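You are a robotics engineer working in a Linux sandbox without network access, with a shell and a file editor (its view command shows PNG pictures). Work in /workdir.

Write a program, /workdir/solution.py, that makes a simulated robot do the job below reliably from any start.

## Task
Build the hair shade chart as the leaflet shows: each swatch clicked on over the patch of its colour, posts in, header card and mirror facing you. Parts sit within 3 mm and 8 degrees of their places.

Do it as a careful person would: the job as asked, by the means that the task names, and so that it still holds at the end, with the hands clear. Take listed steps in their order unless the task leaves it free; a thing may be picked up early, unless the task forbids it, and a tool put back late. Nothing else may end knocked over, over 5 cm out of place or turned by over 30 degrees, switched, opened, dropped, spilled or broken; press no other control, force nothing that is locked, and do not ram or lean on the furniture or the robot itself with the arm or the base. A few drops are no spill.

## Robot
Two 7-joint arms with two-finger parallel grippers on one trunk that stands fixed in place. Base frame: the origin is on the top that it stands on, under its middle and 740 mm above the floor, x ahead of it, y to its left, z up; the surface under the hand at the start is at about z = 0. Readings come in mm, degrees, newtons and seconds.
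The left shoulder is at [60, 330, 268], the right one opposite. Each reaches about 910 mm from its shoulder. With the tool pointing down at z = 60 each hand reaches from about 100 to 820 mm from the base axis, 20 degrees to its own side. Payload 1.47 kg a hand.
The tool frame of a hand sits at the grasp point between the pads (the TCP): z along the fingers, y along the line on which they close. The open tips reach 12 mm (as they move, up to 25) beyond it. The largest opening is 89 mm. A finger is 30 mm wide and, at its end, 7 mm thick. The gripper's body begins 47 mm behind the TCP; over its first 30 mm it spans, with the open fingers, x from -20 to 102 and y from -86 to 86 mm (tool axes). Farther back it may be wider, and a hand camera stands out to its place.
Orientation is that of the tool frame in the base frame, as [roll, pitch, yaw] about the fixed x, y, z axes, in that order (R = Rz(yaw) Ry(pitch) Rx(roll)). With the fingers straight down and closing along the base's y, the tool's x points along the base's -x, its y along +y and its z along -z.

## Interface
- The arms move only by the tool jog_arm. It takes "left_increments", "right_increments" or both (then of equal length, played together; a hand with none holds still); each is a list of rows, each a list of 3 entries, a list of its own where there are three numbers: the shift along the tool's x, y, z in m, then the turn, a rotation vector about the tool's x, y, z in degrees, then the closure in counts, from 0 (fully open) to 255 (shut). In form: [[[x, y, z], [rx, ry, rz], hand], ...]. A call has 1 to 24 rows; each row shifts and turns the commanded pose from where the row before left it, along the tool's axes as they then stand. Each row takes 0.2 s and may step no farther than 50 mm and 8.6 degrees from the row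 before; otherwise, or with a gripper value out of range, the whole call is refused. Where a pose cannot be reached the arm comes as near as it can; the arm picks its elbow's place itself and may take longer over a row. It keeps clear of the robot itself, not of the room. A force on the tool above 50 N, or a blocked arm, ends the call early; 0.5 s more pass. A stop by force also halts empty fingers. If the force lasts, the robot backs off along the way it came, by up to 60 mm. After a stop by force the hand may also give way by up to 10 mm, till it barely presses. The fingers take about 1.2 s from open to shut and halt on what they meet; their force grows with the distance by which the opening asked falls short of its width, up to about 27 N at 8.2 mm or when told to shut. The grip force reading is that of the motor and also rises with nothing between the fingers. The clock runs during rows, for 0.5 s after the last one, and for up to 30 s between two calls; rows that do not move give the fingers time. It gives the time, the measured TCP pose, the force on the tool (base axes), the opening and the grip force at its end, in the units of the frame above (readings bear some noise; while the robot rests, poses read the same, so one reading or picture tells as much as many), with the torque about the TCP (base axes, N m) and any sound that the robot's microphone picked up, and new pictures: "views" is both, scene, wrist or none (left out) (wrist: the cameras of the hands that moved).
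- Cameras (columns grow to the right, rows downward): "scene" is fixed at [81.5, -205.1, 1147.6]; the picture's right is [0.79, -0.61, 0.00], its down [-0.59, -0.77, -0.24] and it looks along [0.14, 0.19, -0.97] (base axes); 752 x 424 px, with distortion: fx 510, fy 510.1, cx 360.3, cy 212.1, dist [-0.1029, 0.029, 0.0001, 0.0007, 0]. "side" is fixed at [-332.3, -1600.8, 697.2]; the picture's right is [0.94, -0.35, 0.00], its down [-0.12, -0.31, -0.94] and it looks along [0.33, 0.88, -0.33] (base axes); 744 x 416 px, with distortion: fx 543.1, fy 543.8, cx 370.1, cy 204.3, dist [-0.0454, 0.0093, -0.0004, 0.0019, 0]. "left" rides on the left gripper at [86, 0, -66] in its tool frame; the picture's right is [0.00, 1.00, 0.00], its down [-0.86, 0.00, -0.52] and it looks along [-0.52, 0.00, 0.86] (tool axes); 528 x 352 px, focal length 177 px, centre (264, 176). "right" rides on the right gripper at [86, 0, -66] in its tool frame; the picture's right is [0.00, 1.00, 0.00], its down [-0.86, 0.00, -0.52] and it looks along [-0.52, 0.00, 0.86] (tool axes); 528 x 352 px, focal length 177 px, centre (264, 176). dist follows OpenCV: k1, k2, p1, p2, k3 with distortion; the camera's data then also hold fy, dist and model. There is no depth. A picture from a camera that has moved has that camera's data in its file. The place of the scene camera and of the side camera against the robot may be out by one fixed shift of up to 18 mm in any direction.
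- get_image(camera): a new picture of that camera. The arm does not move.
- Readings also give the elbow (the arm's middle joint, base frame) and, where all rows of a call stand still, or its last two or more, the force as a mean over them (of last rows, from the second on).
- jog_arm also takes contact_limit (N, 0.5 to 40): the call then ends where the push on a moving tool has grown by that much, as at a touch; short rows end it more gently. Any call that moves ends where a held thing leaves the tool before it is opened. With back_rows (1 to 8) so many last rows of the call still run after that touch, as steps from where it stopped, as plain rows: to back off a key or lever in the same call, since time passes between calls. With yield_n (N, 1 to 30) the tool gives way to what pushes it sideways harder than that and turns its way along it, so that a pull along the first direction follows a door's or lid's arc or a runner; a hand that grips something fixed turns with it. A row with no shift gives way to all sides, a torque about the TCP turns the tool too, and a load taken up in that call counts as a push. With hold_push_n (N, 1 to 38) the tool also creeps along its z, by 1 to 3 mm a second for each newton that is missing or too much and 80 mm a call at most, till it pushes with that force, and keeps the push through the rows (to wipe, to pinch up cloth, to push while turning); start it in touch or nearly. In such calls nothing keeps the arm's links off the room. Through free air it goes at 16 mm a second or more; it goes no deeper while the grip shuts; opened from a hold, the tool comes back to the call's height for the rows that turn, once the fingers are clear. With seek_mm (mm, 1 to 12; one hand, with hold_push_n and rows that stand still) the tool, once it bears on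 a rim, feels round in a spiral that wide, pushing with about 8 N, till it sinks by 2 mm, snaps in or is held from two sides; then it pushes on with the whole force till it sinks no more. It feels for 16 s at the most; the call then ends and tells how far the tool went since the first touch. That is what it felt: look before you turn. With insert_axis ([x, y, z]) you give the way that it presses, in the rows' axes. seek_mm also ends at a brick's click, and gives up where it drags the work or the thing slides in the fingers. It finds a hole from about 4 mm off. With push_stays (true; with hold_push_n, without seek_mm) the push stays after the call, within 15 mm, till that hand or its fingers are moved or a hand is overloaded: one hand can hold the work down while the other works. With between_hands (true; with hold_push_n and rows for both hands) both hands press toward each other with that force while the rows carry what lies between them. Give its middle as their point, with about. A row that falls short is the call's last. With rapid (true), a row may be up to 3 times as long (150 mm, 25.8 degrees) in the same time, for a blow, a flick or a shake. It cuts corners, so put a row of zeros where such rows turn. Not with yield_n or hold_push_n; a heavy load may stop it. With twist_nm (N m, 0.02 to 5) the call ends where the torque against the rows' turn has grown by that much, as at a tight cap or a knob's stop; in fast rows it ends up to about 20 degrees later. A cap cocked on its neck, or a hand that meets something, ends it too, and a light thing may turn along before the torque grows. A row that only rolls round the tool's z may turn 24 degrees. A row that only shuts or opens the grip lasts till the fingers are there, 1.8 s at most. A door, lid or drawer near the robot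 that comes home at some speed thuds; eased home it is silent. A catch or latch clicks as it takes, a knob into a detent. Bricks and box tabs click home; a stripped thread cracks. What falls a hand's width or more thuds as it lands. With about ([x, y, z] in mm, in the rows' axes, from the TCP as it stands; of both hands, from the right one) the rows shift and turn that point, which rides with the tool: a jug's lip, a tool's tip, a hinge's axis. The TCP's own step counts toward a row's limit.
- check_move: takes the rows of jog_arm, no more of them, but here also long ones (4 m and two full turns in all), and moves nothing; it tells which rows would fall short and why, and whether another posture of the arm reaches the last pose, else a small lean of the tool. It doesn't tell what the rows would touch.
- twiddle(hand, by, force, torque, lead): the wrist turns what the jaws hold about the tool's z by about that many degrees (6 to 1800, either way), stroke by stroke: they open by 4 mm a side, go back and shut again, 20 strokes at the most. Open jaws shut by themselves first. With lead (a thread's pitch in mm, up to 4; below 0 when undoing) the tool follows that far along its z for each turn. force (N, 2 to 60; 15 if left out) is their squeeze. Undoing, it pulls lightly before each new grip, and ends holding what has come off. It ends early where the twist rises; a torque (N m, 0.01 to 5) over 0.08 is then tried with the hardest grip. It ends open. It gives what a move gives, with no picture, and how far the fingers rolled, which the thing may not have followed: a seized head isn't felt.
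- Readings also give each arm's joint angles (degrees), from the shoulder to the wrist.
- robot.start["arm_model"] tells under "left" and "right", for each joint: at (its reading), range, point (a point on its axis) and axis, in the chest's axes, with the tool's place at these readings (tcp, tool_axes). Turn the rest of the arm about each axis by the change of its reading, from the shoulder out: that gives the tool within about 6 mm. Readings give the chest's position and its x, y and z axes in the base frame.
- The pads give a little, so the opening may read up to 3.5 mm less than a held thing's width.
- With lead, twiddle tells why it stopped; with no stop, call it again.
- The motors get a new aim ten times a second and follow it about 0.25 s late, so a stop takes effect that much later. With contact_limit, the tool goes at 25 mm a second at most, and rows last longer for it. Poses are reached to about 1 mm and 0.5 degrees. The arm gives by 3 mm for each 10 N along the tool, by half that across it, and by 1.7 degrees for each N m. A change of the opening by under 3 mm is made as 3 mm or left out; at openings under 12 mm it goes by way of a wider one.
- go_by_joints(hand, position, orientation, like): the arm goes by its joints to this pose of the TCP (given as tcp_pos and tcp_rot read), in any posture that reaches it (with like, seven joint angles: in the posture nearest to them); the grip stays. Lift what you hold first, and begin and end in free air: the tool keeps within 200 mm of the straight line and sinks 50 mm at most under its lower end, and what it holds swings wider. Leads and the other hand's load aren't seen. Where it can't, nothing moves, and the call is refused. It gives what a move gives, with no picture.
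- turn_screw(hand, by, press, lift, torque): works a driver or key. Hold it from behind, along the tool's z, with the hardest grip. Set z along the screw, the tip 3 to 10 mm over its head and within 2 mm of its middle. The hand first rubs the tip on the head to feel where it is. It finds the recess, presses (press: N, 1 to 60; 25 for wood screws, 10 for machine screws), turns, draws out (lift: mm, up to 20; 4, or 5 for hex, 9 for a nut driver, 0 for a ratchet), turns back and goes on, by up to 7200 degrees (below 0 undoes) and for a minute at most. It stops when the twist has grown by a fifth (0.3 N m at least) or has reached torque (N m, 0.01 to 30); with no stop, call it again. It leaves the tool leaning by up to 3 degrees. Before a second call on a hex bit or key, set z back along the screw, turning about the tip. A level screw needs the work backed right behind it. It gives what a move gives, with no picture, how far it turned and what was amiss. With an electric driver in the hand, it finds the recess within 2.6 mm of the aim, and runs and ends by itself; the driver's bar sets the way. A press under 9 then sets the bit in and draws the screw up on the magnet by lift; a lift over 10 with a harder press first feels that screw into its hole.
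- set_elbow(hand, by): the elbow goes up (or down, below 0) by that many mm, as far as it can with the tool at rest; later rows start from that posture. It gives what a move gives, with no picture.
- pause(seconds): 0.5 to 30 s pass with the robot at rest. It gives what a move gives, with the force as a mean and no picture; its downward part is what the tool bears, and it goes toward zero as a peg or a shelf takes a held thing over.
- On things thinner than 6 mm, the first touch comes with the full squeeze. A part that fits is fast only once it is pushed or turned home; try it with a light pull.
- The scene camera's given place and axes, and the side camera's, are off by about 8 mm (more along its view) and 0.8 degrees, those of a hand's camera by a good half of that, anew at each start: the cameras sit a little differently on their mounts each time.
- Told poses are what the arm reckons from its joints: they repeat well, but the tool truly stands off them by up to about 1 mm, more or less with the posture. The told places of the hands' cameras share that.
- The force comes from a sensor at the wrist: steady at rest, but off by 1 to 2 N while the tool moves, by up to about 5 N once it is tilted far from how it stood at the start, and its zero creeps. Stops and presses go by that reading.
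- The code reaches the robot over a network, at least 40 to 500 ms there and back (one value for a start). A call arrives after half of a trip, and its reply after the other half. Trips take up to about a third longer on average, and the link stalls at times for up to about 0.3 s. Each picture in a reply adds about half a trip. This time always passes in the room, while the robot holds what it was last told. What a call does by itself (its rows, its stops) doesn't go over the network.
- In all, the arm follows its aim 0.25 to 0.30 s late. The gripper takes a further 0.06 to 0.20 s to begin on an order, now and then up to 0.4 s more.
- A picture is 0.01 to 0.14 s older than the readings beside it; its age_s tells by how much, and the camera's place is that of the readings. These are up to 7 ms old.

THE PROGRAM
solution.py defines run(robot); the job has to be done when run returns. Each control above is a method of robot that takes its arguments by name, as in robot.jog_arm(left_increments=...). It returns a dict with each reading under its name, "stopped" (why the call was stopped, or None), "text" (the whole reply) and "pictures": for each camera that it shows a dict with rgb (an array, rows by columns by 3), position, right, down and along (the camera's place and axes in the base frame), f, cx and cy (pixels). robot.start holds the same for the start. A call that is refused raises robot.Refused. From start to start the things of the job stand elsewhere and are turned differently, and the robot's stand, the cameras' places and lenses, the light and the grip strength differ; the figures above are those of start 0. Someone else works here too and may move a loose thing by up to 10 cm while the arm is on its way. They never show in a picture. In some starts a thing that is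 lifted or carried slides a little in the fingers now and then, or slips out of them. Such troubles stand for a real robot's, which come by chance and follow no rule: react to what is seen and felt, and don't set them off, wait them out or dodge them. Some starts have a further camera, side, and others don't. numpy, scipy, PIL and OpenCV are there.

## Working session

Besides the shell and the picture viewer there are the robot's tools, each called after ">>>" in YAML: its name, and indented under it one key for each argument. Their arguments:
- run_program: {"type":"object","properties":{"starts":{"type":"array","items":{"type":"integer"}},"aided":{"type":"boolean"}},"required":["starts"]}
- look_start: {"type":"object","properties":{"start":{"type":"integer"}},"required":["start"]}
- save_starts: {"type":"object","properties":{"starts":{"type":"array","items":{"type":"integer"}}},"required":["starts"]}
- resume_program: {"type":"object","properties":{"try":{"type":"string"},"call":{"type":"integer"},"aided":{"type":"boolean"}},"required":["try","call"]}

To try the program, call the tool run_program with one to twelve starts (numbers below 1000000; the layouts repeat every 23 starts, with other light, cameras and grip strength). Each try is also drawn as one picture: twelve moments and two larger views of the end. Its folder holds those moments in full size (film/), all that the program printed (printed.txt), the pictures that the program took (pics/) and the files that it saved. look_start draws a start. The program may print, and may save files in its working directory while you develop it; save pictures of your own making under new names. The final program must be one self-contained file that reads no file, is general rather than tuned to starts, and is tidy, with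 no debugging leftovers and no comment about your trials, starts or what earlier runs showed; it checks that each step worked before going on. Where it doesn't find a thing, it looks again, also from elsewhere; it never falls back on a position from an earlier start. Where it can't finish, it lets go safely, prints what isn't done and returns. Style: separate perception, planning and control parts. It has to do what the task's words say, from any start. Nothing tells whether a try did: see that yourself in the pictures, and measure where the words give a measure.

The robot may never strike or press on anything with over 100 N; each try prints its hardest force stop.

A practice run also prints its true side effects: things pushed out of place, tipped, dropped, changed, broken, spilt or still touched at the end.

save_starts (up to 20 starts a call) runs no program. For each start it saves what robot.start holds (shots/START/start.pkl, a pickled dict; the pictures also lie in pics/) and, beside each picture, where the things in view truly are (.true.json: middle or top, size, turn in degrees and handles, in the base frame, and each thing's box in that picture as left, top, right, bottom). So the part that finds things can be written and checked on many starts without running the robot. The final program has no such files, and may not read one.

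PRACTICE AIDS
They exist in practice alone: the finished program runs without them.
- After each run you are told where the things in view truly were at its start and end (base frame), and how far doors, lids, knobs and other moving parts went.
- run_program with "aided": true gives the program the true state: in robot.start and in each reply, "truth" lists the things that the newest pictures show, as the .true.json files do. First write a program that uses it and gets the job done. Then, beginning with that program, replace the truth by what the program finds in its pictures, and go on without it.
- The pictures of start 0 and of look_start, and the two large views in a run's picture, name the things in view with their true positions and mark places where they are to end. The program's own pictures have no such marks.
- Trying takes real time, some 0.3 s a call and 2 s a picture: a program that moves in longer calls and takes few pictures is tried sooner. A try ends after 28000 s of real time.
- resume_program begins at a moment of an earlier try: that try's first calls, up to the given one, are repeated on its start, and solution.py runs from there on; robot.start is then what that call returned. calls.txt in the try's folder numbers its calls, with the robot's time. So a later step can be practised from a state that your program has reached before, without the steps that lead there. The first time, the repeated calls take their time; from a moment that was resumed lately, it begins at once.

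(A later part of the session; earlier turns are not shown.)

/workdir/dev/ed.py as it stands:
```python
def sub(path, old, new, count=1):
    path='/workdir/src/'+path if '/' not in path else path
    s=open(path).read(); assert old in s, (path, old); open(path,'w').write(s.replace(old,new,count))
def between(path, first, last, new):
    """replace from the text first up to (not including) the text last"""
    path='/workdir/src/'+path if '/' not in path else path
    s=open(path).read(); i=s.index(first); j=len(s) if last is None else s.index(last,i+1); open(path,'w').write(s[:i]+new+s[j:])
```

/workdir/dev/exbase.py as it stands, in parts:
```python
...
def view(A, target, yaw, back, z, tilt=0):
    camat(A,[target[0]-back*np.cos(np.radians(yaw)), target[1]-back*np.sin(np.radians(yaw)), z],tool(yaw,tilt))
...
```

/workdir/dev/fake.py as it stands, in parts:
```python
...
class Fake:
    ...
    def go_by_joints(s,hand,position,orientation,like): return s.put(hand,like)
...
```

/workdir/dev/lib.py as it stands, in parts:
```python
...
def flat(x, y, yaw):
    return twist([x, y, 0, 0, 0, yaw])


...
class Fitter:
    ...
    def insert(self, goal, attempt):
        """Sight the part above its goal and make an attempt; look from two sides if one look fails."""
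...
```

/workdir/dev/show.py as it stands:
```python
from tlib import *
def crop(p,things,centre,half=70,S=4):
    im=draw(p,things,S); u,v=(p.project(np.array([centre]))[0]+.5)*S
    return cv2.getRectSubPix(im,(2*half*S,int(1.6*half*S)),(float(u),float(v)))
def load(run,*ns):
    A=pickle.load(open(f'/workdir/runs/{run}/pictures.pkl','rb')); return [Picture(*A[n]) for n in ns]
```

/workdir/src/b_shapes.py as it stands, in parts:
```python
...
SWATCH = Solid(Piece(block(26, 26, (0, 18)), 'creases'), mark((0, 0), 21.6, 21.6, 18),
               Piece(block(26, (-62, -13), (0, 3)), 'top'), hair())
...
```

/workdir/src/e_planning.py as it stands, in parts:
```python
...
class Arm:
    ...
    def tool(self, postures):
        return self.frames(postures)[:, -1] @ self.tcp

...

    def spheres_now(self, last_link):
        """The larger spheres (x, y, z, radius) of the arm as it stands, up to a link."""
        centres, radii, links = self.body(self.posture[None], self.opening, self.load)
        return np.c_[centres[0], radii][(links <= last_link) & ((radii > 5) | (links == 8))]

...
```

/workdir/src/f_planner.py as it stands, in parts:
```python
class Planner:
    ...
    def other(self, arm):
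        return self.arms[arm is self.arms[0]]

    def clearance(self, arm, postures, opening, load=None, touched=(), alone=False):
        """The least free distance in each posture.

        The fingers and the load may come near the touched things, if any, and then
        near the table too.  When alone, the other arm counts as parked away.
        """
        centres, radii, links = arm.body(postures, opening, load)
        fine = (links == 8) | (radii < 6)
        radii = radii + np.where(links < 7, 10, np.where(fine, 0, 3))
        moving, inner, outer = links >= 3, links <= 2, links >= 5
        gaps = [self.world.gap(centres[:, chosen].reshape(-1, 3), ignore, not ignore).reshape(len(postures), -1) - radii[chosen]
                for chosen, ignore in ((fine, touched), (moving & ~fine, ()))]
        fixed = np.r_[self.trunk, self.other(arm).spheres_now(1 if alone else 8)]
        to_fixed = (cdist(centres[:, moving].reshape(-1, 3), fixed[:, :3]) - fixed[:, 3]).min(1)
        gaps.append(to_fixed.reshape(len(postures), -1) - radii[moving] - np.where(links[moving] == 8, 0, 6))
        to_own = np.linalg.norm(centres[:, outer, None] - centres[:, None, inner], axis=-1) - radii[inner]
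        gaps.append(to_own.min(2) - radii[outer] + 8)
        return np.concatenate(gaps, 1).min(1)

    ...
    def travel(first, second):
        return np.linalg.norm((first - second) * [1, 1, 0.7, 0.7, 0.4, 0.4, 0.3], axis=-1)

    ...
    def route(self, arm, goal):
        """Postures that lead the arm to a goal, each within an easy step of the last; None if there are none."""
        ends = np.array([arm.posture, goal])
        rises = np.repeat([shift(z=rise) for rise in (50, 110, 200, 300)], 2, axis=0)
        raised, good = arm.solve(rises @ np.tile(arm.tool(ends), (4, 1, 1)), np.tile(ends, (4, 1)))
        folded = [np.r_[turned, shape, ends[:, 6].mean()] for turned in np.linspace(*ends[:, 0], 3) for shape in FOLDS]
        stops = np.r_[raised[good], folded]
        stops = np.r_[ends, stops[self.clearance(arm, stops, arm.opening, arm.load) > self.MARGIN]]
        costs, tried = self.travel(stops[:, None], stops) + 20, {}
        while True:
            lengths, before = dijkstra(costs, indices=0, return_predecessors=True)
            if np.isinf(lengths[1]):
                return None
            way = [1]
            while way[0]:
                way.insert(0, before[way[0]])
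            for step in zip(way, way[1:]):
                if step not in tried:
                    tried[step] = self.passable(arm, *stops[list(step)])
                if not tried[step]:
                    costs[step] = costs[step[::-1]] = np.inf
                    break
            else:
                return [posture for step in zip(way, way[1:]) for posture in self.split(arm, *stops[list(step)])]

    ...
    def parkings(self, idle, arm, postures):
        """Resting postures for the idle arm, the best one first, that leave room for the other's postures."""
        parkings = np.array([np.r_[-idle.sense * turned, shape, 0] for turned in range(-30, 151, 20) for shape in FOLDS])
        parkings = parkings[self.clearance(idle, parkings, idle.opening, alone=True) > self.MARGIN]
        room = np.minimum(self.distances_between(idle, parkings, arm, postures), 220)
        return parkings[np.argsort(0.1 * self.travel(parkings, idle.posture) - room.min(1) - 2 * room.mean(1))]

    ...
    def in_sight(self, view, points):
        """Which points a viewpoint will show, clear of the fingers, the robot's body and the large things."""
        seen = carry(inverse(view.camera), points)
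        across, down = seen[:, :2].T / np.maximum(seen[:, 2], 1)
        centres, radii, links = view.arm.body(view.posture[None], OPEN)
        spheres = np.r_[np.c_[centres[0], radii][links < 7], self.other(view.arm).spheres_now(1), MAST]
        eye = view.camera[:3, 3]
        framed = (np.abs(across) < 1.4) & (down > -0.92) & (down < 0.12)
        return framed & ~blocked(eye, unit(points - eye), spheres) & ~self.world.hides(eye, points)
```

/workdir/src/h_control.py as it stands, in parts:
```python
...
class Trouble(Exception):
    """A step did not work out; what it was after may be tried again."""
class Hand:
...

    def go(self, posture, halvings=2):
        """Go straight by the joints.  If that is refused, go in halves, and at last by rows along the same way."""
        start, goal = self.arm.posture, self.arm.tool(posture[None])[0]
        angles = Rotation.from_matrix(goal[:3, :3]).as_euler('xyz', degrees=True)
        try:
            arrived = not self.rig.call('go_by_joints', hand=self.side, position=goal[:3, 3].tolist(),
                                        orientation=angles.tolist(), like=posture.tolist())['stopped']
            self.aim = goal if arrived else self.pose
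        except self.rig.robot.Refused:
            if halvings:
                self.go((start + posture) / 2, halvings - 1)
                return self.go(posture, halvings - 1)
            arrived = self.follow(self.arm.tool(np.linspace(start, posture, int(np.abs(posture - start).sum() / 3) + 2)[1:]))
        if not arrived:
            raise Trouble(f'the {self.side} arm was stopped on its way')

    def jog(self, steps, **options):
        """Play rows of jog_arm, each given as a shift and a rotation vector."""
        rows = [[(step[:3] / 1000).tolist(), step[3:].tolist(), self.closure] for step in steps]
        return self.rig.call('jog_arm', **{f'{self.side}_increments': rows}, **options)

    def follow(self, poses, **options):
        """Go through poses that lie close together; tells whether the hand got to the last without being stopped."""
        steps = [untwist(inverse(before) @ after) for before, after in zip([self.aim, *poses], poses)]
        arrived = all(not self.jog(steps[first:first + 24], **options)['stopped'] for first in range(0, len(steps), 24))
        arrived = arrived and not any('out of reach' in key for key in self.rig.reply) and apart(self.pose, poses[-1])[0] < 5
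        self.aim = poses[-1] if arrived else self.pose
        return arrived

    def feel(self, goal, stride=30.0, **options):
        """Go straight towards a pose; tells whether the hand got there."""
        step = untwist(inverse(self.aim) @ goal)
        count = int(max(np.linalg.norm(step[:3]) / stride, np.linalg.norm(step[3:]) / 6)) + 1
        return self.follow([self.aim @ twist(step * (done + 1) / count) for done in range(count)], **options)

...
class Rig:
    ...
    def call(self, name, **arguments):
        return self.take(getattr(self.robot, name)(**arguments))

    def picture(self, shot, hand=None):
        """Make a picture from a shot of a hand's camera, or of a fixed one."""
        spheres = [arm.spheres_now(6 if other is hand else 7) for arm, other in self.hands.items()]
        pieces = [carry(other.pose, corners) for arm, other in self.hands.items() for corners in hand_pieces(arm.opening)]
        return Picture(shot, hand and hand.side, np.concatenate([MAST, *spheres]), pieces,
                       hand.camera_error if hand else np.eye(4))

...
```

```bash
cd /workdir/dev; python - <<'EOF'
from ed import *
sub('f_planner.py','''        fixed = np.r_[self.trunk, self.other(arm).spheres_now(1 if alone else 8)]
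''','''        other = self.other(arm)
        fixed = np.r_[self.trunk, other.spheres_now(0, 1), other.spheres_now(2, 0 if alone else 8) + [0, 0, 0, 15]]
''')
sub('e_planning.py','''    def spheres_now(self, last_link):
        """The larger spheres (x, y, z, radius) of the arm as it stands, up to a link."""''','''    def spheres_now(self, first, last):
        """The larger spheres (x, y, z, radius) of some links of the arm as it stands."""''')
sub('e_planning.py','[(links <= last_link) &','[(links >= first) & (links <= last) &')
sub('f_planner.py','self.other(view.arm).spheres_now(1)','self.other(view.arm).spheres_now(0, 1)')
sub('h_control.py','arm.spheres_now(6 if','arm.spheres_now(0, 6 if')
sub('f_planner.py','''        return parkings[np.argsort(0.1 * self.travel(parkings, idle.posture) - room.min(1) - 2 * room.mean(1))]''',
'''        crowding = 30 * np.log(np.exp(-room / 30).mean(1))
        return parkings[np.argsort(0.1 * self.travel(parkings, idle.posture) + crowding)]''')
sub('f_planner.py','''        ends = np.array([arm.posture, goal])
''','''        if self.clearance(arm, goal[None], arm.opening, arm.load)[0] < -6:
            return None
        ends = np.array([arm.posture, goal])
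''')
between('h_control.py','    def go(self','    def jog(','''    def go_by_joints(self, posture):
        """Go straight by the joints; tells whether the robot took the call."""
        goal = self.arm.tool(posture[None])[0]
        angles = Rotation.from_matrix(goal[:3, :3]).as_euler('xyz', degrees=True)
        try:
            stopped = self.rig.call('go_by_joints', hand=self.side, position=goal[:3, 3].tolist(),
                                    orientation=angles.tolist(), like=posture.tolist())['stopped']
        except self.rig.robot.Refused:
            return False
        self.aim = self.pose if stopped else goal
        if stopped:
            raise Trouble(f'the {self.side} arm was stopped on its way')
        return True

    def go(self, posture):
        """Go to a posture.  Where the robot refuses, go part of the way, and the rest by rows; turn back if they fall short."""
        for share in (0.5, 0.5, None):
            if self.go_by_joints(posture):
                return
            if share:
                self.go_by_joints(self.arm.posture + share * (posture - self.arm.posture))
        start = self.aim
        steps = int(np.abs(posture - self.arm.posture).sum() / 3) + 2
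        if not self.follow(self.arm.tool(np.linspace(self.arm.posture, posture, steps)[1:])):
            self.feel(start)
            raise Trouble(f'the {self.side} arm cannot get to where it should')

''')
EOF
cd ..; sed -n 196,212p runs/017_start1/log.txt | cut -c1-200; sed -n 318,392p runs/017_start1/log.txt | cut -c1-200
```

```text
  #148 320s jo l [286.8  90.4 146.8] F [ 0.   0.1 -0.1] T [0.0, 0.01, 0.01] w 34.6    
  #149 picture 40 left [390.8  91.5 191.5]
   board offset [ 0.2  0.2 -0.1  0.  -0.  -0.1]
     fit [-0.1  0.1  0.  -0.2  0.   0.2] 0.89
SITS swatch for patch 5 True
PLAN swatch for patch 6 [392.9 386.9   0. ] h21.4 t0.0 left grip 9  cost 6.3 = g5.4 p0.0 q0.0 -> [282.8  36.   18. ] h-90.0 t0.0
  #150 322s jo l [286.8  90.2 146.4] F [ 0.2 -0.1  0. ] T [0.01, 0.04, 0.0] w 41.6    
  #151 324s go l [389.7 394.2 144.4] F [ 0.2  0.2 -0.4] T [-0.05, 0.02, -0.01] w 41.6    
  #152 picture 41 left [347.8 498.  163.6]
     fit [0.3 1.  0.  0.  0.  0.2] 0.89
  #153 326s jo l [389.8 394.4 144.4] F [ 0.7 -0.2 -0.5] T [-0.01, 0.07, -0.03] w 41.6    
  #154 331s jo l [389.9 394.3  32.3] F [ 0.6  0.1 -0.1] T [-0.01, 0.08, -0.04] w 41.3 {'contact_limit': 5.0}   
  #155 333s jo l [389.7 394.4  32.3] F [ 0.6  0.1 -0.1] T [-0.02, 0.09, -0.04] w 0.0    
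TROUBLE the fingers did not close on the swatch for patch 6
TROUBLE the swatch for patch 6 slipped out
TROUBLE the swatch for patch 6 slipped out
  #156 334s jo l [389.7 394.4  32.2] F [ 0.6  0.1 -0.1] T [-0.01, 0.09, -0.04] w 33.9    
PLAN post [ 397.8 -362.2    0. ] h139.1 t0.0 right grip 0  cost 3.9 = g0.0 p3.1 q0.0 -> [ 436.9 -121.9    6. ] h-90.0 t0.0
  #228 480s go r [ 397.6 -362.   147.2] F [ 0.6 -0.4 -0.2] T [0.06, 0.1, 0.01] w 32.0    
  #229 picture 58 right [ 465.5 -418.2  217.3]
     fit [-0.3 -0.7  0.   0.   0.   0.9] 0.98
     fit [-0.6  0.3  0.   0.   0.   1. ] 0.73
  #230 481s jo r [ 398.2 -360.9  147.2] F [ 0.5 -0.4 -0.2] T [0.06, 0.09, 0.01] w 32.0    
  #231 484s jo r [ 398.  -361.4   87.5] F [ 0.6 -0.4  0. ] T [0.06, 0.1, 0.01] w 32.0 {'contact_limit': 5.0}   
  #232 486s jo r [ 398.  -361.5   87.6] F [ 0.7 -0.3  0. ] T [0.06, 0.1, 0.01] w 16.0    
  #233 487s jo r [ 398.1 -361.4  139.1] F [ 0.4 -0.6 -0.7] T [0.08, 0.07, 0.01] w 16.0    
  #234 490s go r [ 436.5 -121.2  145.5] F [ 0.4 -0.3 -0.5] T [0.03, 0.09, 0.01] w 16.0  [-11.  -0.  11.   0.   0.  -0.  -0.]  
  #235 picture 59 right [435.3 -35.1 215.8]
   board offset [-0.5 -0.3 -0.  -0.  -0.   0. ]
   in hand 1 [-1.3  0.2 -0.  -0.  -0.   0. ] 0.99 
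  #236 493s jo r [ 436.4 -120.4  113.1] F [ 0.5 -0.4 -0.8] T [0.05, 0.08, 0.02] w 16.0 {'contact_limit': 5.0}   
  #237 494s jo r [ 437.1 -121.4  104.4] F [ 0.7 -1.4  0.1] T [0.04, 0.1, 0.02] w 16.0 {'contact_limit': 3}  row 5: the force on the tool changed by as much as was asked; the comm 
  #238 496s jo r [ 436.7 -120.4  145.7] F [ 0.5 -0.4 -0.9] T [0.05, 0.1, 0.02] w 16.0    
  #239 498s jo l [279.3 203.5 630.2] F [0.7 0.3 0. ] T [-0.04, 0.1, -0.04] w 89.0    
  #240 500s go l [148.  -53.1 394.9] F [ 0.1 -0.3 -0.1] T [0.04, 0.02, 0.01] w 89.0    
  #241 502s go l [ 309.5 -121.3  232.8] F [0.8 0.2 0. ] T [-0.03, 0.08, -0.01] w 89.0    
  #242 picture 60 right [435.4 -33.6 216.3]
  #243 picture 61 left [ 196.9 -122.2  214.7]
   board offset [-0.6 -0.2 -0.2  0.   0.   0.1]
   board offset [ 0.6  0.4 -0.   0.  -0.   0.2]
   in hand 2 [-0.1  0.1 -0.7  0.  -0.3  0. ] 0.97 
  #244 505s jo r [ 436.5 -121.3  113. ] F [ 0.8 -0.3 -0.8] T [0.04, 0.13, 0.01] w 16.0 {'contact_limit': 5.0}   
  #245 507s jo r [ 437.2 -121.6  103.9] F [ 0.9 -0.7 -1.1] T [0.03, 0.0, 0.03] w 16.0 {'contact_limit': 3}  row 5: the force on the tool changed by as much as was asked; the comm 
  #246 508s jo r [ 436.  -122.8  145.1] F [ 0.4 -0.3 -0.8] T [0.04, 0.06, 0.01] w 16.0    
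  #247 picture 62 right [434.4 -36.9 216.3]
  #248 picture 63 left [ 196.9 -122.2  214.7]
   board offset [-0.3 -0.2 -0.   0.  -0.  -0. ]
   board offset [ 0.7  0.5  0.   0.  -0.   0.2]
   in hand 2 [-0.4  0.1 -1.3 -0.1  0.3  0. ] 0.97 
  #249 511s jo r [ 436.3 -121.7  112.5] F [ 0.6 -0.5 -0.2] T [0.07, 0.11, 0.01] w 16.0 {'contact_limit': 5.0}   
  #250 513s jo r [ 436.4 -121.8  105.4] F [ 1.1 -0.7 -0.6] T [0.07, 0.07, 0.01] w 16.0 {'contact_limit': 3}  row 4: the force on the tool changed by as much as was asked; the comm 
TROUBLE the post did not go into its place
  #251 514s jo r [ 436.8 -121.9  144.3] F [ 0.6 -0.3 -0.7] T [0.03, 0.1, 0.01] w 16.0    
  #252 516s go l [135.9 113.9 401. ] F [ 0.   0.1 -0.1] T [0.0, 0.01, 0.01] w 89.0    
  #253 518s go l [146.7  92.  630.1] F [ 0.5  0.1 -0.2] T [-0.02, 0.06, -0.03] w 89.0    
  #254 521s go r [ 397.4 -362.   139.2] F [ 0.5 -0.2 -0.5] T [0.02, 0.09, 0.01] w 16.0    
  #255 524s jo r [ 397.8 -362.    87.5] F [ 0.4 -0.8  0.5] T [0.08, 0.08, 0.01] w 16.0 {'contact_limit': 3}  row 2: the force on the tool changed by as much as was asked; the comm 
  #256 526s jo r [ 397.8 -362.    87.4] F [ 0.4 -0.6 -0.4] T [0.09, 0.07, 0.01] w 24.0    
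  #257 527s jo r [ 397.2 -360.9  147.5] F [ 0.8 -0.5 -0.6] T [0.07, 0.13, 0.01] w 24.0    
SEARCH ['post']
  #258 529s jo r [ 397.5 -360.9  147.4] F [ 0.8 -0.5 -0.3] T [0.06, 0.12, 0.01] w 89.0    
  #259 530s go r [ 398.3 -418.   210. ] F [-1.   0.3 -0.1] T [-0.04, -0.13, -0.05] w 89.0    
  #260 picture 64 right [ 400.7 -525.5  242.5]
  #261 534s go r [ 446.6 -334.7  210.2] F [ 0.4 -0.8 -0.4] T [0.09, 0.09, -0.03] w 89.0  [-13.   0.  13.  -0.  -0.   0.   0.]  
  #262 picture 65 right [ 539.  -279.7  241.9]
  #263 538s go r [ 411.3 -370.2  217.2] F [ 0.7 -0.6 -0.1] T [0.08, 0.12, 0.01] w 89.0    
  #264 picture 66 right [ 333.1 -327.7  284.2]
parts [('post', '[ 398.3 -362.9    0. ] h138.5 t0.0')]
PLAN post [ 398.3 -362.9    0. ] h138.5 t0.0 right grip 8  cost 3.9 = g0.0 p3.1 q0.0 -> [ 436.9 -121.9    6. ] h-90.0 t0.0
  #265 541s jo r [ 411.2 -370.3  217.1] F [ 0.7 -0.5 -0.2] T [0.07, 0.12, 0.01] w 32.3    
  #266 542s go r [ 398.3 -363.3  147.5] F [ 0.1 -0.4 -0.4] T [0.05, 0.04, 0.01] w 32.3    
  #267 picture 67 right [ 331.8 -307.8  217.3]
     fit [0.4 0.3 0.  0.  0.  0.7] 0.99
     fit [ 0.3 -0.4  0.   0.   0.   0.7] 0.69
  #268 543s jo r [ 397.7 -362.9  147.7] F [ 0.4 -0.2 -0.5] T [0.04, 0.07, 0.01] w 32.3    
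  #269 546s jo r [ 397.5 -363.2   87.7] F [ 0.5 -0.5 -0.2] T [0.06, 0.09, 0.01] w 32.3 {'contact_limit': 5.0}   
  #270 548s jo r [ 397.4 -363.2   87.7] F [ 0.3 -0.6 -0.3] T [0.06, 0.06, 0.02] w 16.0    
  #271 550s jo r [ 397.5 -363.4  139.5] F [ 0.4 -0.1 -0.8] T [0.02, 0.08, 0.0] w 16.0    
  #272 556s go r [ 437.2 -122.3  145.7] F [ 0.9 -0.5 -0.5] T [0.07, 0.15, 0.01] w 16.0  [-15.  -0.  15.   0.   0.  -0.  -0.]  
  #273 picture 68 right [ 439.5 -210.2  215.7]
   board offset [-0.7 -0.5 -0.2  0.1 -0.   0. ]
   in hand 1 [ 0.6 -0.4  0.   0.   0.  -0. ] 0.94 
  #274 558s jo r [ 436.3 -122.1  113.7] F [ 0.3 -0.1 -0.9] T [0.02, 0.06, 0.01] w 16.0 {'contact_limit': 5.0}   
  #275 561s jo r [ 438.1 -122.    93.6] F [ 0.9 -0.3  0.7] T [0.07, 0.06, 0.0] w 16.0 {'contact_limit': 3}  row 8: the force on the tool changed by as much as was asked; the comm 
  #276 562s jo r [ 436.5 -122.4   93.5] F [ 0.3  0.  -0.3] T [0.0, 0.06, 0.01] w 24.0    
  #277 564s jo r [ 436.8 -122.3  153.6] F [ 0.6 -0.4 -0.3] T [0.05, 0.1, 0.01] w 24.0    
  #278 picture 69 right [ 439.5 -210.4  223.5]
   board offset [-0.7 -0.5 -0.2  0.  -0.   0. ]
     fit [-0.9 -0.7 -0.  -0.9 -0.2  0.5] 0.83
SITS post True
PLAN header card [464.6 310.3   4. ] h-89.9 t0.2 left grip 0  cost 1.0 = g0.0 p0.0 q0.0 -> [436.9  -9.9  30. ] h-90.0 t0.0
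  #279 568s go r [ 447.7 -398.5  395.8] F [ 0.8 -0.2 -0.5] T [0.03, 0.13, 0.01] w 24.0    
```

```bash
cd /workdir; grep -v REFUSED runs/017_start3/log.txt > /tmp/l3; n=$(grep -n "left hand was stopped" /tmp/l3 | cut -d: -f1); sed -n "$((n-7)),$((n+0))p" /tmp/l3 | cut -c1-260; n=$(grep -n "in hand 2 \[ 3. " /tmp/l3 | cut -d: -f1); echo; sed -n "$((n-19)),$((n+9))p" /tmp/l3 | cut -c1-200;  n=$(grep -n "right hand was stopped" /tmp/l3 | cut -d: -f1); echo; sed -n "$((n-7)),$((n+0))p" /tmp/l3 | cut -c1-260; n=$(grep -n "DRAG" /tmp/l3 | cut -d: -f1); echo; sed -n "$((n)),$((n+22))p" /tmp/l3 | cut -c1-240; n=$(grep -n "SITS post False" /tmp/l3 | cut -d: -f1); echo; sed -n "$((n-30)),$((n+1))p" /tmp/l3 | cut -c1-200
```

```text
  #195 324s jo l [106.4 -72.9 217.5] F [-0.2  0.3 -0.2] T [-0.07, -0.04, 0.01] w 41.1    
  #196 325s go r [ 279.3 -203.4  630.1] F [-0.1 -0.2  0. ] T [0.03, -0.02, 0.0] w 88.8    
  #197 329s go l [ 97.8 -63.9 146.3] F [-0.4  0.   0. ] T [-0.01, -0.05, -0.02] w 41.1  [-12.   0.  12.  -0.  -0.   0.   0.]  
  #198 picture 31 left [  65.6 -161.4  190.3]
     fit [-0.2  0.8  0.   0.   0.   0.1] 0.98
  #199 331s jo l [ 97.8 -62.7 146.5] F [-0.1  0.2 -0.2] T [-0.04, -0.02, 0.0] w 41.1    
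  #200 336s jo l [ 97.9 -62.4  31.7] F [-0.1  0.4 -0.3] T [-0.06, -0.03, -0.01] w 41.1 {'contact_limit': 5.0}   
  #201 338s jo l [ 97.9 -62.3  31.8] F [-0.1  0.4 -0.3] T [-0.06, -0.02, -0.01] w 25.9    
  #202 340s jo l [ 98.2 -62.2  83.8] F [ 0.   0.3 -0.5] T [-0.03, 0.0, -0.01] w 25.9    
  #203 343s go l [321.4  90.9 101.4] F [ 0.   0.1 -0.7] T [-0.02, -0.03, 0.0] w 25.9    
  #204 picture 32 left [216.9  88.7 145.1]
   board offset [ 0.2  0.6 -0.   0.  -0.   0. ]
   in hand 1 [-0.3 -0.1  0.   0.  -0.  -0.1] 0.52 
  #205 344s jo l [320.1  90.  101.2] F [ 0.   0.  -0.3] T [-0.01, -0.01, 0.0] w 25.9    
  #206 347s go r [298.4 -36.9 226.1] F [-0.3  0.3  0. ] T [0.0, -0.07, -0.09] w 88.8    
  #207 picture 33 left [215.9  88.9 145.1]
  #208 picture 34 right [ 294.6 -148.5  210.4]
   board offset [ 0.1  0.4 -0.1  0.  -0.   0.1]
   board offset [-0.6 -0.3 -0.2  0.  -0.   0. ]
   in hand 2 [ 3.   0.2 -2.9 -0.  -4.1  0.1] 0.85 
  #209 351s jo l [324.9  90.6  57.1] F [ 0.1  0.4 -0.6] T [-0.04, 0.01, -0.01] w 25.9 {'contact_limit': 5.0}   
  #210 359s jo l [323.2  90.   50. ] F [-0.3  0.1  0. ] T [-0.03, 0.0, 0.0] w 25.9 {'hold_push_n': 24, 'seek_mm': 4}  row 8: it sank and bears again, or is held from two sides; the command {'the left 
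  #211 361s jo l [323.2  90.   50. ] F [-0.1  0.  -0.5] T [-0.02, -0.02, 0.01] w 34.4    
  #212 363s jo l [323.2  89.7 147.5] F [ 0.   0.3 -0.5] T [-0.06, -0.01, -0.02] w 34.4    
  #213 picture 35 left [219.9  88.5 193.5]
   board offset [ 0.3  0.4 -0.2  0.  -0.  -0. ]
     fit [-0.1  0.2 -0.  -0.   0.1 -0.3] 0.9
SITS swatch for patch 1 True
PLAN swatch for patch 2 [160.9 448.1   0. ] h-6.5 t0.0 left grip 9  cost 11.9 = g5.4 p6.1 q0.0 -> [325.1  36.3  18. ] h-90.0 t0.0

PLAN swatch for patch 6 [146.4 241.4   0. ] h103.7 t0.0 right grip 4  cost 4.5 = g1.6 p1.5 q0.0 -> [233.1  36.3  18. ] h-90.0 t0.0
  #277 511s jo r [233.   89.2 146.6] F [-0.4 -0.2 -0.2] T [0.05, -0.05, 0.0] w 41.4    
  #278 515s go r [150.6 242.8 146.7] F [ 0.  -0.3 -0.1] T [0.06, 0.0, -0.01] w 41.1    
  #279 picture 48 right [252.6 261.7 191.5]
     fit [-2.  -0.3  0.   0.   0.   0.5] 0.91
  #280 517s jo r [151.4 240.3 146.4] F [-0.1 -0.3 -0.1] T [0.06, -0.01, -0.01] w 41.4    
  #281 522s jo r [150.4 240.8  45.6] F [-0.3  0.  -0.1] T [0.01, -0.03, 0.01] w 41.4 {'contact_limit': 5.0}   {'right hand out of reach, approached as far as the arm can': "row 4 (row 4: the arm would meet the robot's body; short by 14.0 mm and 0.0 degrees)"}
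TROUBLE the right hand was stopped

PLAN swatch for patch 6 [ 93.2 223.9   0. ] h103.4 t0.0 right grip 59 DRAG cost 6.8 = g5.4 p0.0 q0.0 -> [ 36.6 167.3   0. ] h103.4 t0.0
  #303 561s go l [-159.9  203.   629.8] F [-0.2  0.4  0. ] T [-0.06, -0.05, 0.06] w 88.4    
  #304 564s jo r [145.2 240.8 284.9] F [-0.1 -0.1 -0.3] T [0.03, -0.01, 0.01] w 0.0    
  #305 566s go l [-159.7  202.7  629.8] F [-0.2  0.3  0.1] T [-0.06, -0.05, 0.05] w 88.4    
  #306 568s go r [131.6  57.1 395.4] F [ 0.1 -0.3 -0.1] T [0.05, 0.02, 0.01] w 0.0    
  #307 571s go r [ 91.5 224.9 142.8] F [-0.1 -0.1 -0.4] T [0.05, 0.0, -0.04] w 0.0    
  #308 picture 52 right [184.1 162.4 163.3]
     fit [-1.4 -0.9  0.   0.   0.   0.4] 0.85
  #309 573s jo r [ 93.3 223.4 143.4] F [-0.1  0.  -0.2] T [0.03, -0.01, -0.04] w 0.0    
  #310 577s jo r [ 93.4 223.4  51.1] F [ 0.   0.1 -0.3] T [0.02, 0.01, -0.02] w 0.0 {'contact_limit': 5.0}   
  #311 579s jo r [ 93.1 223.7  46.5] F [0.  0.3 0.2] T [0.02, -0.03, -0.03] w 0.0 {'contact_limit': 3}  row 5: the force on the tool changed by as much as was asked; the comm 
  #312 584s jo r [ 35.9 168.   46.5] F [1.5 0.2 5. ] T [0.04, -0.09, -0.04] w 0.0 {'hold_push_n': 5}   
  #313 586s jo r [ 35.9 166.8 141.1] F [-0.4 -0.1 -0.4] T [0.06, -0.04, -0.06] w 0.0    
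SEARCH ['swatch for patch 6']
  #314 589s jo r [ 35.8 167.2 141. ] F [-0.4 -0.4 -0.3] T [0.09, -0.04, -0.08] w 88.8    
  #315 590s go r [ 86.3 139.2 210.5] F [-0.1  0.  -0.1] T [0.02, 0.0, -0.04] w 88.8    
  #316 picture 53 right [177.4  80.2 241.9]
  #317 594s go r [ 400.8 -133.5  395.8] F [-0.1  0.  -0.2] T [0.01, -0.01, 0.0] w 88.8    
  #318 596s go l [-18.3 167.  210.1] F [0.  0.2 0.2] T [-0.06, 0.02, 0.01] w 88.4    
  #319 picture 54 left [-127.2  165.9  242. ]
  #320 600s go l [-159.2  203.   630.7] F [-0.1  0.2  0.1] T [-0.05, -0.05, 0.04] w 88.4    
  #321 603s go r [ 38.8 169.1 285.6] F [-0.2 -0.3 -0.3] T [0.04, -0.02, 0.0] w 88.8    
  #322 picture 55 right [ 44.9 258.3 352.2]

     fit [-0.2  0.8  0.   0.   0.   2.4] 0.98
PLAN post [ 393.1 -246.5    0. ] h-166.1 t0.0 right grip 0  cost 4.0 = g0.0 p3.1 q0.0 -> [387.1 102.3   6. ] h-90.0 t0.0
  #372 716s go r [ 393.3 -246.6  147.4] F [-0.4  0.  -0.4] T [0.01, -0.06, -0.01] w 31.4    
  #373 picture 66 right [ 480.7 -230.8  217. ]
     fit [ 0.6 -0.3  0.   0.   0.   0.3] 0.98
     fit [-0.3 -0.5  0.   0.   0.   0.5] 0.43
  #374 718s jo r [ 392.2 -246.3  147.5] F [-0.5  0.3 -0.1] T [-0.03, -0.07, -0.01] w 31.4    
  #375 721s jo r [ 391.8 -246.3   87.8] F [-0.3 -0.1 -0.3] T [0.03, -0.04, 0.0] w 31.4 {'contact_limit': 5.0}   
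  #376 723s jo r [ 392.7 -246.    87.9] F [-0.2  0.1 -0.2] T [-0.01, -0.06, 0.0] w 15.9    
  #377 724s jo r [ 392.1 -245.9  139.4] F [-0.6  0.2 -0.6] T [-0.03, -0.06, -0.02] w 15.9    
  #378 726s go r [386.2 103.7 145.4] F [-0.4  0.  -0.3] T [0.01, -0.06, -0.01] w 15.9    
  #379 picture 67 right [392.5 190.2 214.9]
   board offset [-0.6 -0.6 -0.1  0.  -0.   0.1]
   in hand 1 [-1.8  0.8 -0.  -0.  -0.   0.1] 0.83 
  #380 729s jo r [387.3 102.8 112.7] F [-0.2 -0.2 -0.5] T [0.03, -0.02, 0.0] w 15.9 {'contact_limit': 5.0}   
  #381 731s jo r [387.4 103.3 104.4] F [ 0.2 -0.6 -0.3] T [-0.02, -0.03, -0.01] w 15.9 {'contact_limit': 3}  row 5: the force on the tool changed by as much as was asked; the comm 
  #382 732s jo r [386.2 102.9 145.8] F [-0.5  0.2 -0.7] T [-0.03, -0.08, -0.01] w 15.9    
  #383 735s go l [259.2 102.5 233.2] F [ 0.1  0.2 -0.1] T [-0.05, 0.04, -0.02] w 88.4    
  #384 picture 68 right [392.  189.9 216. ]
  #385 picture 69 left [147.3 101.2 215.9]
   board offset [-1.1 -0.4 -0.2  0.   0.  -0.1]
   board offset [ 0.5  0.4 -0.1  0.  -0.   0.1]
   in hand 2 [-0.3  0.2 -0.1 -0.3 -0.8  0.1] 0.92 
  #386 739s jo r [387.1 101.7 114. ] F [-0.4 -0.1 -0.5] T [0.02, -0.05, -0.01] w 15.9 {'contact_limit': 5.0}   
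  #387 741s jo r [387.3 101.4  94.1] F [ 0.8 -0.1  0.3] T [0.0, -0.09, 0.01] w 15.9 {'contact_limit': 3}  row 8: the force on the tool changed by as much as was asked; the comm 
  #388 743s jo r [387.  101.8  93.9] F [-0.2 -0.2 -0.1] T [0.04, -0.03, -0.01] w 24.1    
  #389 744s jo r [386.6 101.5 153.9] F [-0.4  0.1 -0.2] T [0.0, -0.06, -0.01] w 24.1    
  #390 picture 70 right [393.7 187.8 225. ]
   board offset [-0.8 -0.5 -0.1  0.   0.  -0. ]
     fit [ 2.5 -0.9 -0.  -0.7  0.5 -0.3] 0.87
SITS post False
TROUBLE the post does not sit in its placebash: 98
154: arithmetic syntax error in expression (error token is "154")
```

```bash
cd /workdir; sed -n 59,134p runs/017_start4/log.txt | grep -v "go [lr]\|slipped" | cut -c1-230; sed -n 190,204p runs/017_start4/log.txt | cut -c1-230
```

```text
PLAN swatch for patch 1 [386.8 -64.6   0. ] h88.4 t0.0 right grip 28 DRAG cost 1.1 = g0.0 p0.0 q0.0 -> [ 407.9 -115.4    0. ] h88.4 t0.0
  #50 102s jo r [313.2 129.5 177.5] F [0.7 0.2 0.5] T [-0.03, 0.11, -0.04] w 0.0    
  #52 picture 21 right [476.4 -61.6 210.3]
     fit [-1.1  0.1  0.   0.   0.  -4.8] 0.92
  #53 106s jo r [386.2 -66.  146.5] F [ 0.1  0.2 -0.6] T [-0.06, 0.01, -0.01] w 0.0    
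  #54 110s jo r [387.  -65.9  46. ] F [0.1 0.1 0.2] T [-0.05, 0.02, -0.01] w 0.0 {'contact_limit': 5.0}   
  #55 112s jo r [386.9 -66.1  42.6] F [0.3 0.4 0.3] T [-0.05, 0.02, -0.01] w 0.0 {'contact_limit': 3}  row 4: the force on the tool changed by as much as was asked; the comm 
  #56 115s jo r [ 407.9 -115.5   42.4] F [-0.7  2.1  4.4] T [-0.02, 0.0, -0.01] w 0.0 {'hold_push_n': 5}   
  #57 117s jo r [ 407.6 -116.   144.7] F [ 0.5 -0.3 -0.4] T [0.02, 0.06, -0.02] w 0.0    
SEARCH ['swatch for patch 1']
  #58 119s jo r [ 407.8 -115.8  144.4] F [ 0.3 -0.2 -0.4] T [0.01, 0.05, -0.02] w 88.8    
  #60 picture 22 right [ 483.7 -110.   277.9]
  #62 picture 23 right [323.   23.1 236. ]
  #64 picture 24 right [ 331.7 -258.6  235.9]
parts [('swatch', '[ 406.7 -110.9    0. ] h83.3 t0.0')]
PLAN swatch for patch 1 [ 406.7 -110.9    0. ] h83.3 t0.0 right grip 0  cost 1.0 = g0.0 p0.0 q0.0 -> [374.8 190.7  18. ] h-90.0 t0.0
  #65 130s jo r [ 380.  -164.5  209.9] F [ 0.   0.2 -0.6] T [-0.03, -0.02, -0.03] w 41.2    
  #67 picture 25 right [ 496.7 -115.8  210.5]
     fit [-0.2  0.3  0.   0.   0.  -0.3] 0.89
  #68 134s jo r [ 406.  -111.4  147. ] F [-0.2 -0.1 -0.1] T [0.01, -0.02, -0.01] w 41.2    
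  #69 140s jo r [ 406.4 -111.2   28.9] F [-0.1 -0.1  0. ] T [0.0, -0.02, 0.0] w 41.2 {'contact_limit': 5.0}   
  #70 142s jo r [ 406.4 -111.2   28.9] F [ 0.  -0.1  0. ] T [0.0, 0.0, 0.0] w 0.0    
TROUBLE the fingers did not close on the swatch for patch 1
  #71 143s jo r [ 406.4 -111.2   28.9] F [-0.2 -0.1  0. ] T [0.0, -0.03, 0.0] w 34.0    
  #72 144s jo r [ 406.2 -111.3  147.7] F [ 0.5  0.2 -0.2] T [-0.05, 0.06, -0.03] w 34.0    
SEARCH ['swatch for patch 1']
  #73 146s jo r [ 406.4 -111.3  147.3] F [ 0.1  0.  -0.2] T [-0.03, 0.01, -0.03] w 88.4    
  #75 picture 26 right [ 492.9 -249.2  235.9]
  #77 picture 27 right [483.3  32.8 235.8]
  #79 picture 28 right [ 331.6 -115.9  278.4]
parts [('swatch', '[ 321.2 -120.2    0. ] h76.1 t0.0')]
PLAN swatch for patch 1 [ 321.2 -120.2    0. ] h76.1 t0.0 right grip 1  cost 8.3 = g0.0 p7.4 q0.0 -> [374.8 190.7  18. ] h-90.0 t0.0
  #80 157s jo r [ 421.7 -111.3  217.5] F [ 0.2 -0.2 -0.1] T [0.03, 0.03, -0.01] w 41.2    
  #82 picture 29 right [ 233.9 -103.7  210.7]
     fit [-0.7 -0.3  0.   0.   0.  -0.3] 0.96
  #83 160s jo r [ 321.4 -120.7  147.5] F [ 0.2 -0.2  0.3] T [0.02, 0.03, -0.02] w 41.2    
  #84 165s jo r [ 321.5 -120.1   33.8] F [-0.3  0.   0.9] T [-0.03, 0.01, -0.04] w 41.2 {'contact_limit': 5.0}  row 4: the force on the tool changed by as much as was asked; the comm 
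TROUBLE the right hand was stopped
  #85 166s jo r [ 321.4 -121.3   34. ] F [ 0.3 -0.1  0.3] T [0.01, 0.02, -0.02] w 41.2    
  #86 168s jo r [ 320.8 -120.9  147.4] F [-0.2 -0.1 -0.5] T [0.0, -0.03, -0.02] w 41.2    
SEARCH ['swatch for patch 1']
  #87 170s jo r [ 320.9 -120.9  147.1] F [-0.4 -0.2 -0.7] T [0.02, -0.05, -0.02] w 88.8    
  #89 picture 30 right [ 246.6 -125.   278.3]
  #91 picture 31 right [398.9  24.  235.8]
  #93 picture 32 right [ 407.6 -258.4  235.8]
parts [('swatch', '[ 321.1 -120.3    0. ] h76.2 t0.0')]
PLAN swatch for patch 1 [ 321.1 -120.3    0. ] h76.2 t0.0 left grip 1  cost 8.5 = g0.0 p7.2 q0.0 -> [374.8 190.7  18. ] h-90.0 t0.0
  #95 182s jo l [-26.9  90.9 630.5] F [ 0.1  0.1 -0.3] T [-0.04, 0.03, 0.01] w 40.8    
  #98 picture 33 left [ 244.8 -100.4  208. ]
     fit [-1.2  0.5  0.   0.   0.  -0.4] 0.92
  #99 188s jo l [ 320.5 -121.   147.4] F [ 0.1  0.1 -0.2] T [-0.01, 0.03, 0.01] w 40.8    
  #100 194s jo l [ 319.7 -121.3   33.8] F [0.1 0.2 0.2] T [-0.02, 0.02, 0.03] w 40.8 {'contact_limit': 5.0}  row 4: the force on the tool changed by as much as was asked; the comm 
TROUBLE the left hand was stopped
  #101 195s jo l [ 319.9 -121.3  147.8] F [0.1 0.3 0. ] T [-0.03, 0.04, 0.01] w 40.8    
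SEARCH ['swatch for patch 1']
  #141 273s jo l [-26.9  91.5 630. ] F [-0.2  0.6 -0.1] T [-0.08, -0.01, 0.05] w 40.8    
  #142 275s go r [ 309.8 -374.   629.9] F [0.4 0.1 0.3] T [-0.04, 0.07, -0.01] w 34.4    
  #143 277s go l [ 273.  -100.2  147.6] F [0.1 0.3 0. ] T [-0.04, 0.01, 0.02] w 40.8    
  #144 picture 43 left [ 237.  -170.9  208.6]
     fit [-0.4  0.1  0.   0.   0.  -0. ] 0.96
  #145 278s jo l [272.1 -99.4 147.5] F [-0.1  0.2  0. ] T [-0.03, -0.01, 0.01] w 40.8    
  #146 283s jo l [271.8 -99.4  27.9] F [ 0.2  0.3 -0.2] T [-0.04, 0.04, 0.02] w 40.8 {'contact_limit': 5.0}   
  #147 285s jo l [271.8 -99.3  27.8] F [0.1 0.1 0. ] T [-0.02, 0.03, 0.03] w 26.0    
  #148 286s jo l [272.1 -99.7  80.6] F [ 0.1  0.4 -0.2] T [-0.06, 0.03, 0.02] w 26.0    
  #149 289s go l [374.9  80.9  98.6] F [ 0.   0.4 -0.2] T [-0.04, 0.01, 0.01] w 0.0   stopped (left hand): the held thing left the tool; the commanded pose  
TROUBLE the left arm was stopped on its way
TROUBLE the swatch for patch 3 slipped out
TROUBLE the swatch for patch 3 slipped out
  #150 291s jo l [374.9  80.8  98.5] F [-0.1  0.2  0.2] T [-0.01, 0.0, 0.01] w 34.0    
  #151 292s jo l [375.3  81.  159.1] F [ 0.1  0.4 -0.2] T [-0.04, 0.02, 0.01] w 34.0    
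```

```bash
cd /workdir; python - <<'EOF'
import sys; sys.path.insert(0,'dev')
from show import *
ps=load('017_start4',29,30,33,45,46,47)
ims=[crop(p,[(SWATCH,flat(321,-120,76))],(321,-120,10),half=70,S=4) for p in ps[:3]]+[crop(p,[],(355,65,25),half=70,S=4) for p in ps[3:]]
cv2.imwrite('v/a.png',np.vstack([np.hstack(ims[:3]),np.hstack(ims[3:])]))
EOF
sed -n 134,160p runs/017_start4/log.txt | grep "PLAN\|jo" | cut -c1-200
```

```text
  #102 197s jo l [ 320.1 -121.6  147.6] F [0.1 0.  0.1] T [0.01, 0.03, 0.02] w 88.8    
PLAN swatch for patch 1 [ 320.2 -121.3    0. ] h76.0 t0.0 right grip 4  cost 11.6 = g1.6 p9.2 q0.0 -> [374.8 190.7  18. ] h-90.0 t0.0
  #111 212s jo r [ 310.3 -373.1  630.4] F [0.1 0.1 0.3] T [-0.02, 0.04, -0.02] w 41.2    
  #114 215s jo r [ 324.8 -121.4  146.5] F [ 0.  -0.2 -0.1] T [0.01, -0.01, -0.04] w 41.2    
  #115 220s jo r [ 324.6 -122.    31.3] F [-0.2 -0.5 -0.3] T [0.05, -0.03, -0.05] w 41.2 {'contact_limit': 5.0}   
  #116 222s jo r [ 324.6 -122.1   31.4] F [-0.3 -0.7  0. ] T [0.07, -0.03, -0.06] w 26.0    
  #117 224s jo r [ 325.2 -121.9   83.9] F [ 0.  -0.3 -0.1] T [0.0, 0.01, -0.04] w 26.0    
  #120 230s jo r [371.3 190.6  59.9] F [ 0.2 -0.2  0.1] T [0.02, 0.03, 0.0] w 26.0 {'contact_limit': 5.0}   
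  #121 234s jo r [370.5 190.4  49.2] F [0.3 0.7 0.9] T [-0.07, 0.01, 0.0] w 26.0 {'hold_push_n': 24, 'seek_mm': 4}  row 8: it sank and bears again, or is held from two sides; the command {'the right '
  #122 236s jo r [370.5 190.3  49.1] F [0.1 0.2 0.1] T [-0.06, 0.01, -0.02] w 34.4    
```

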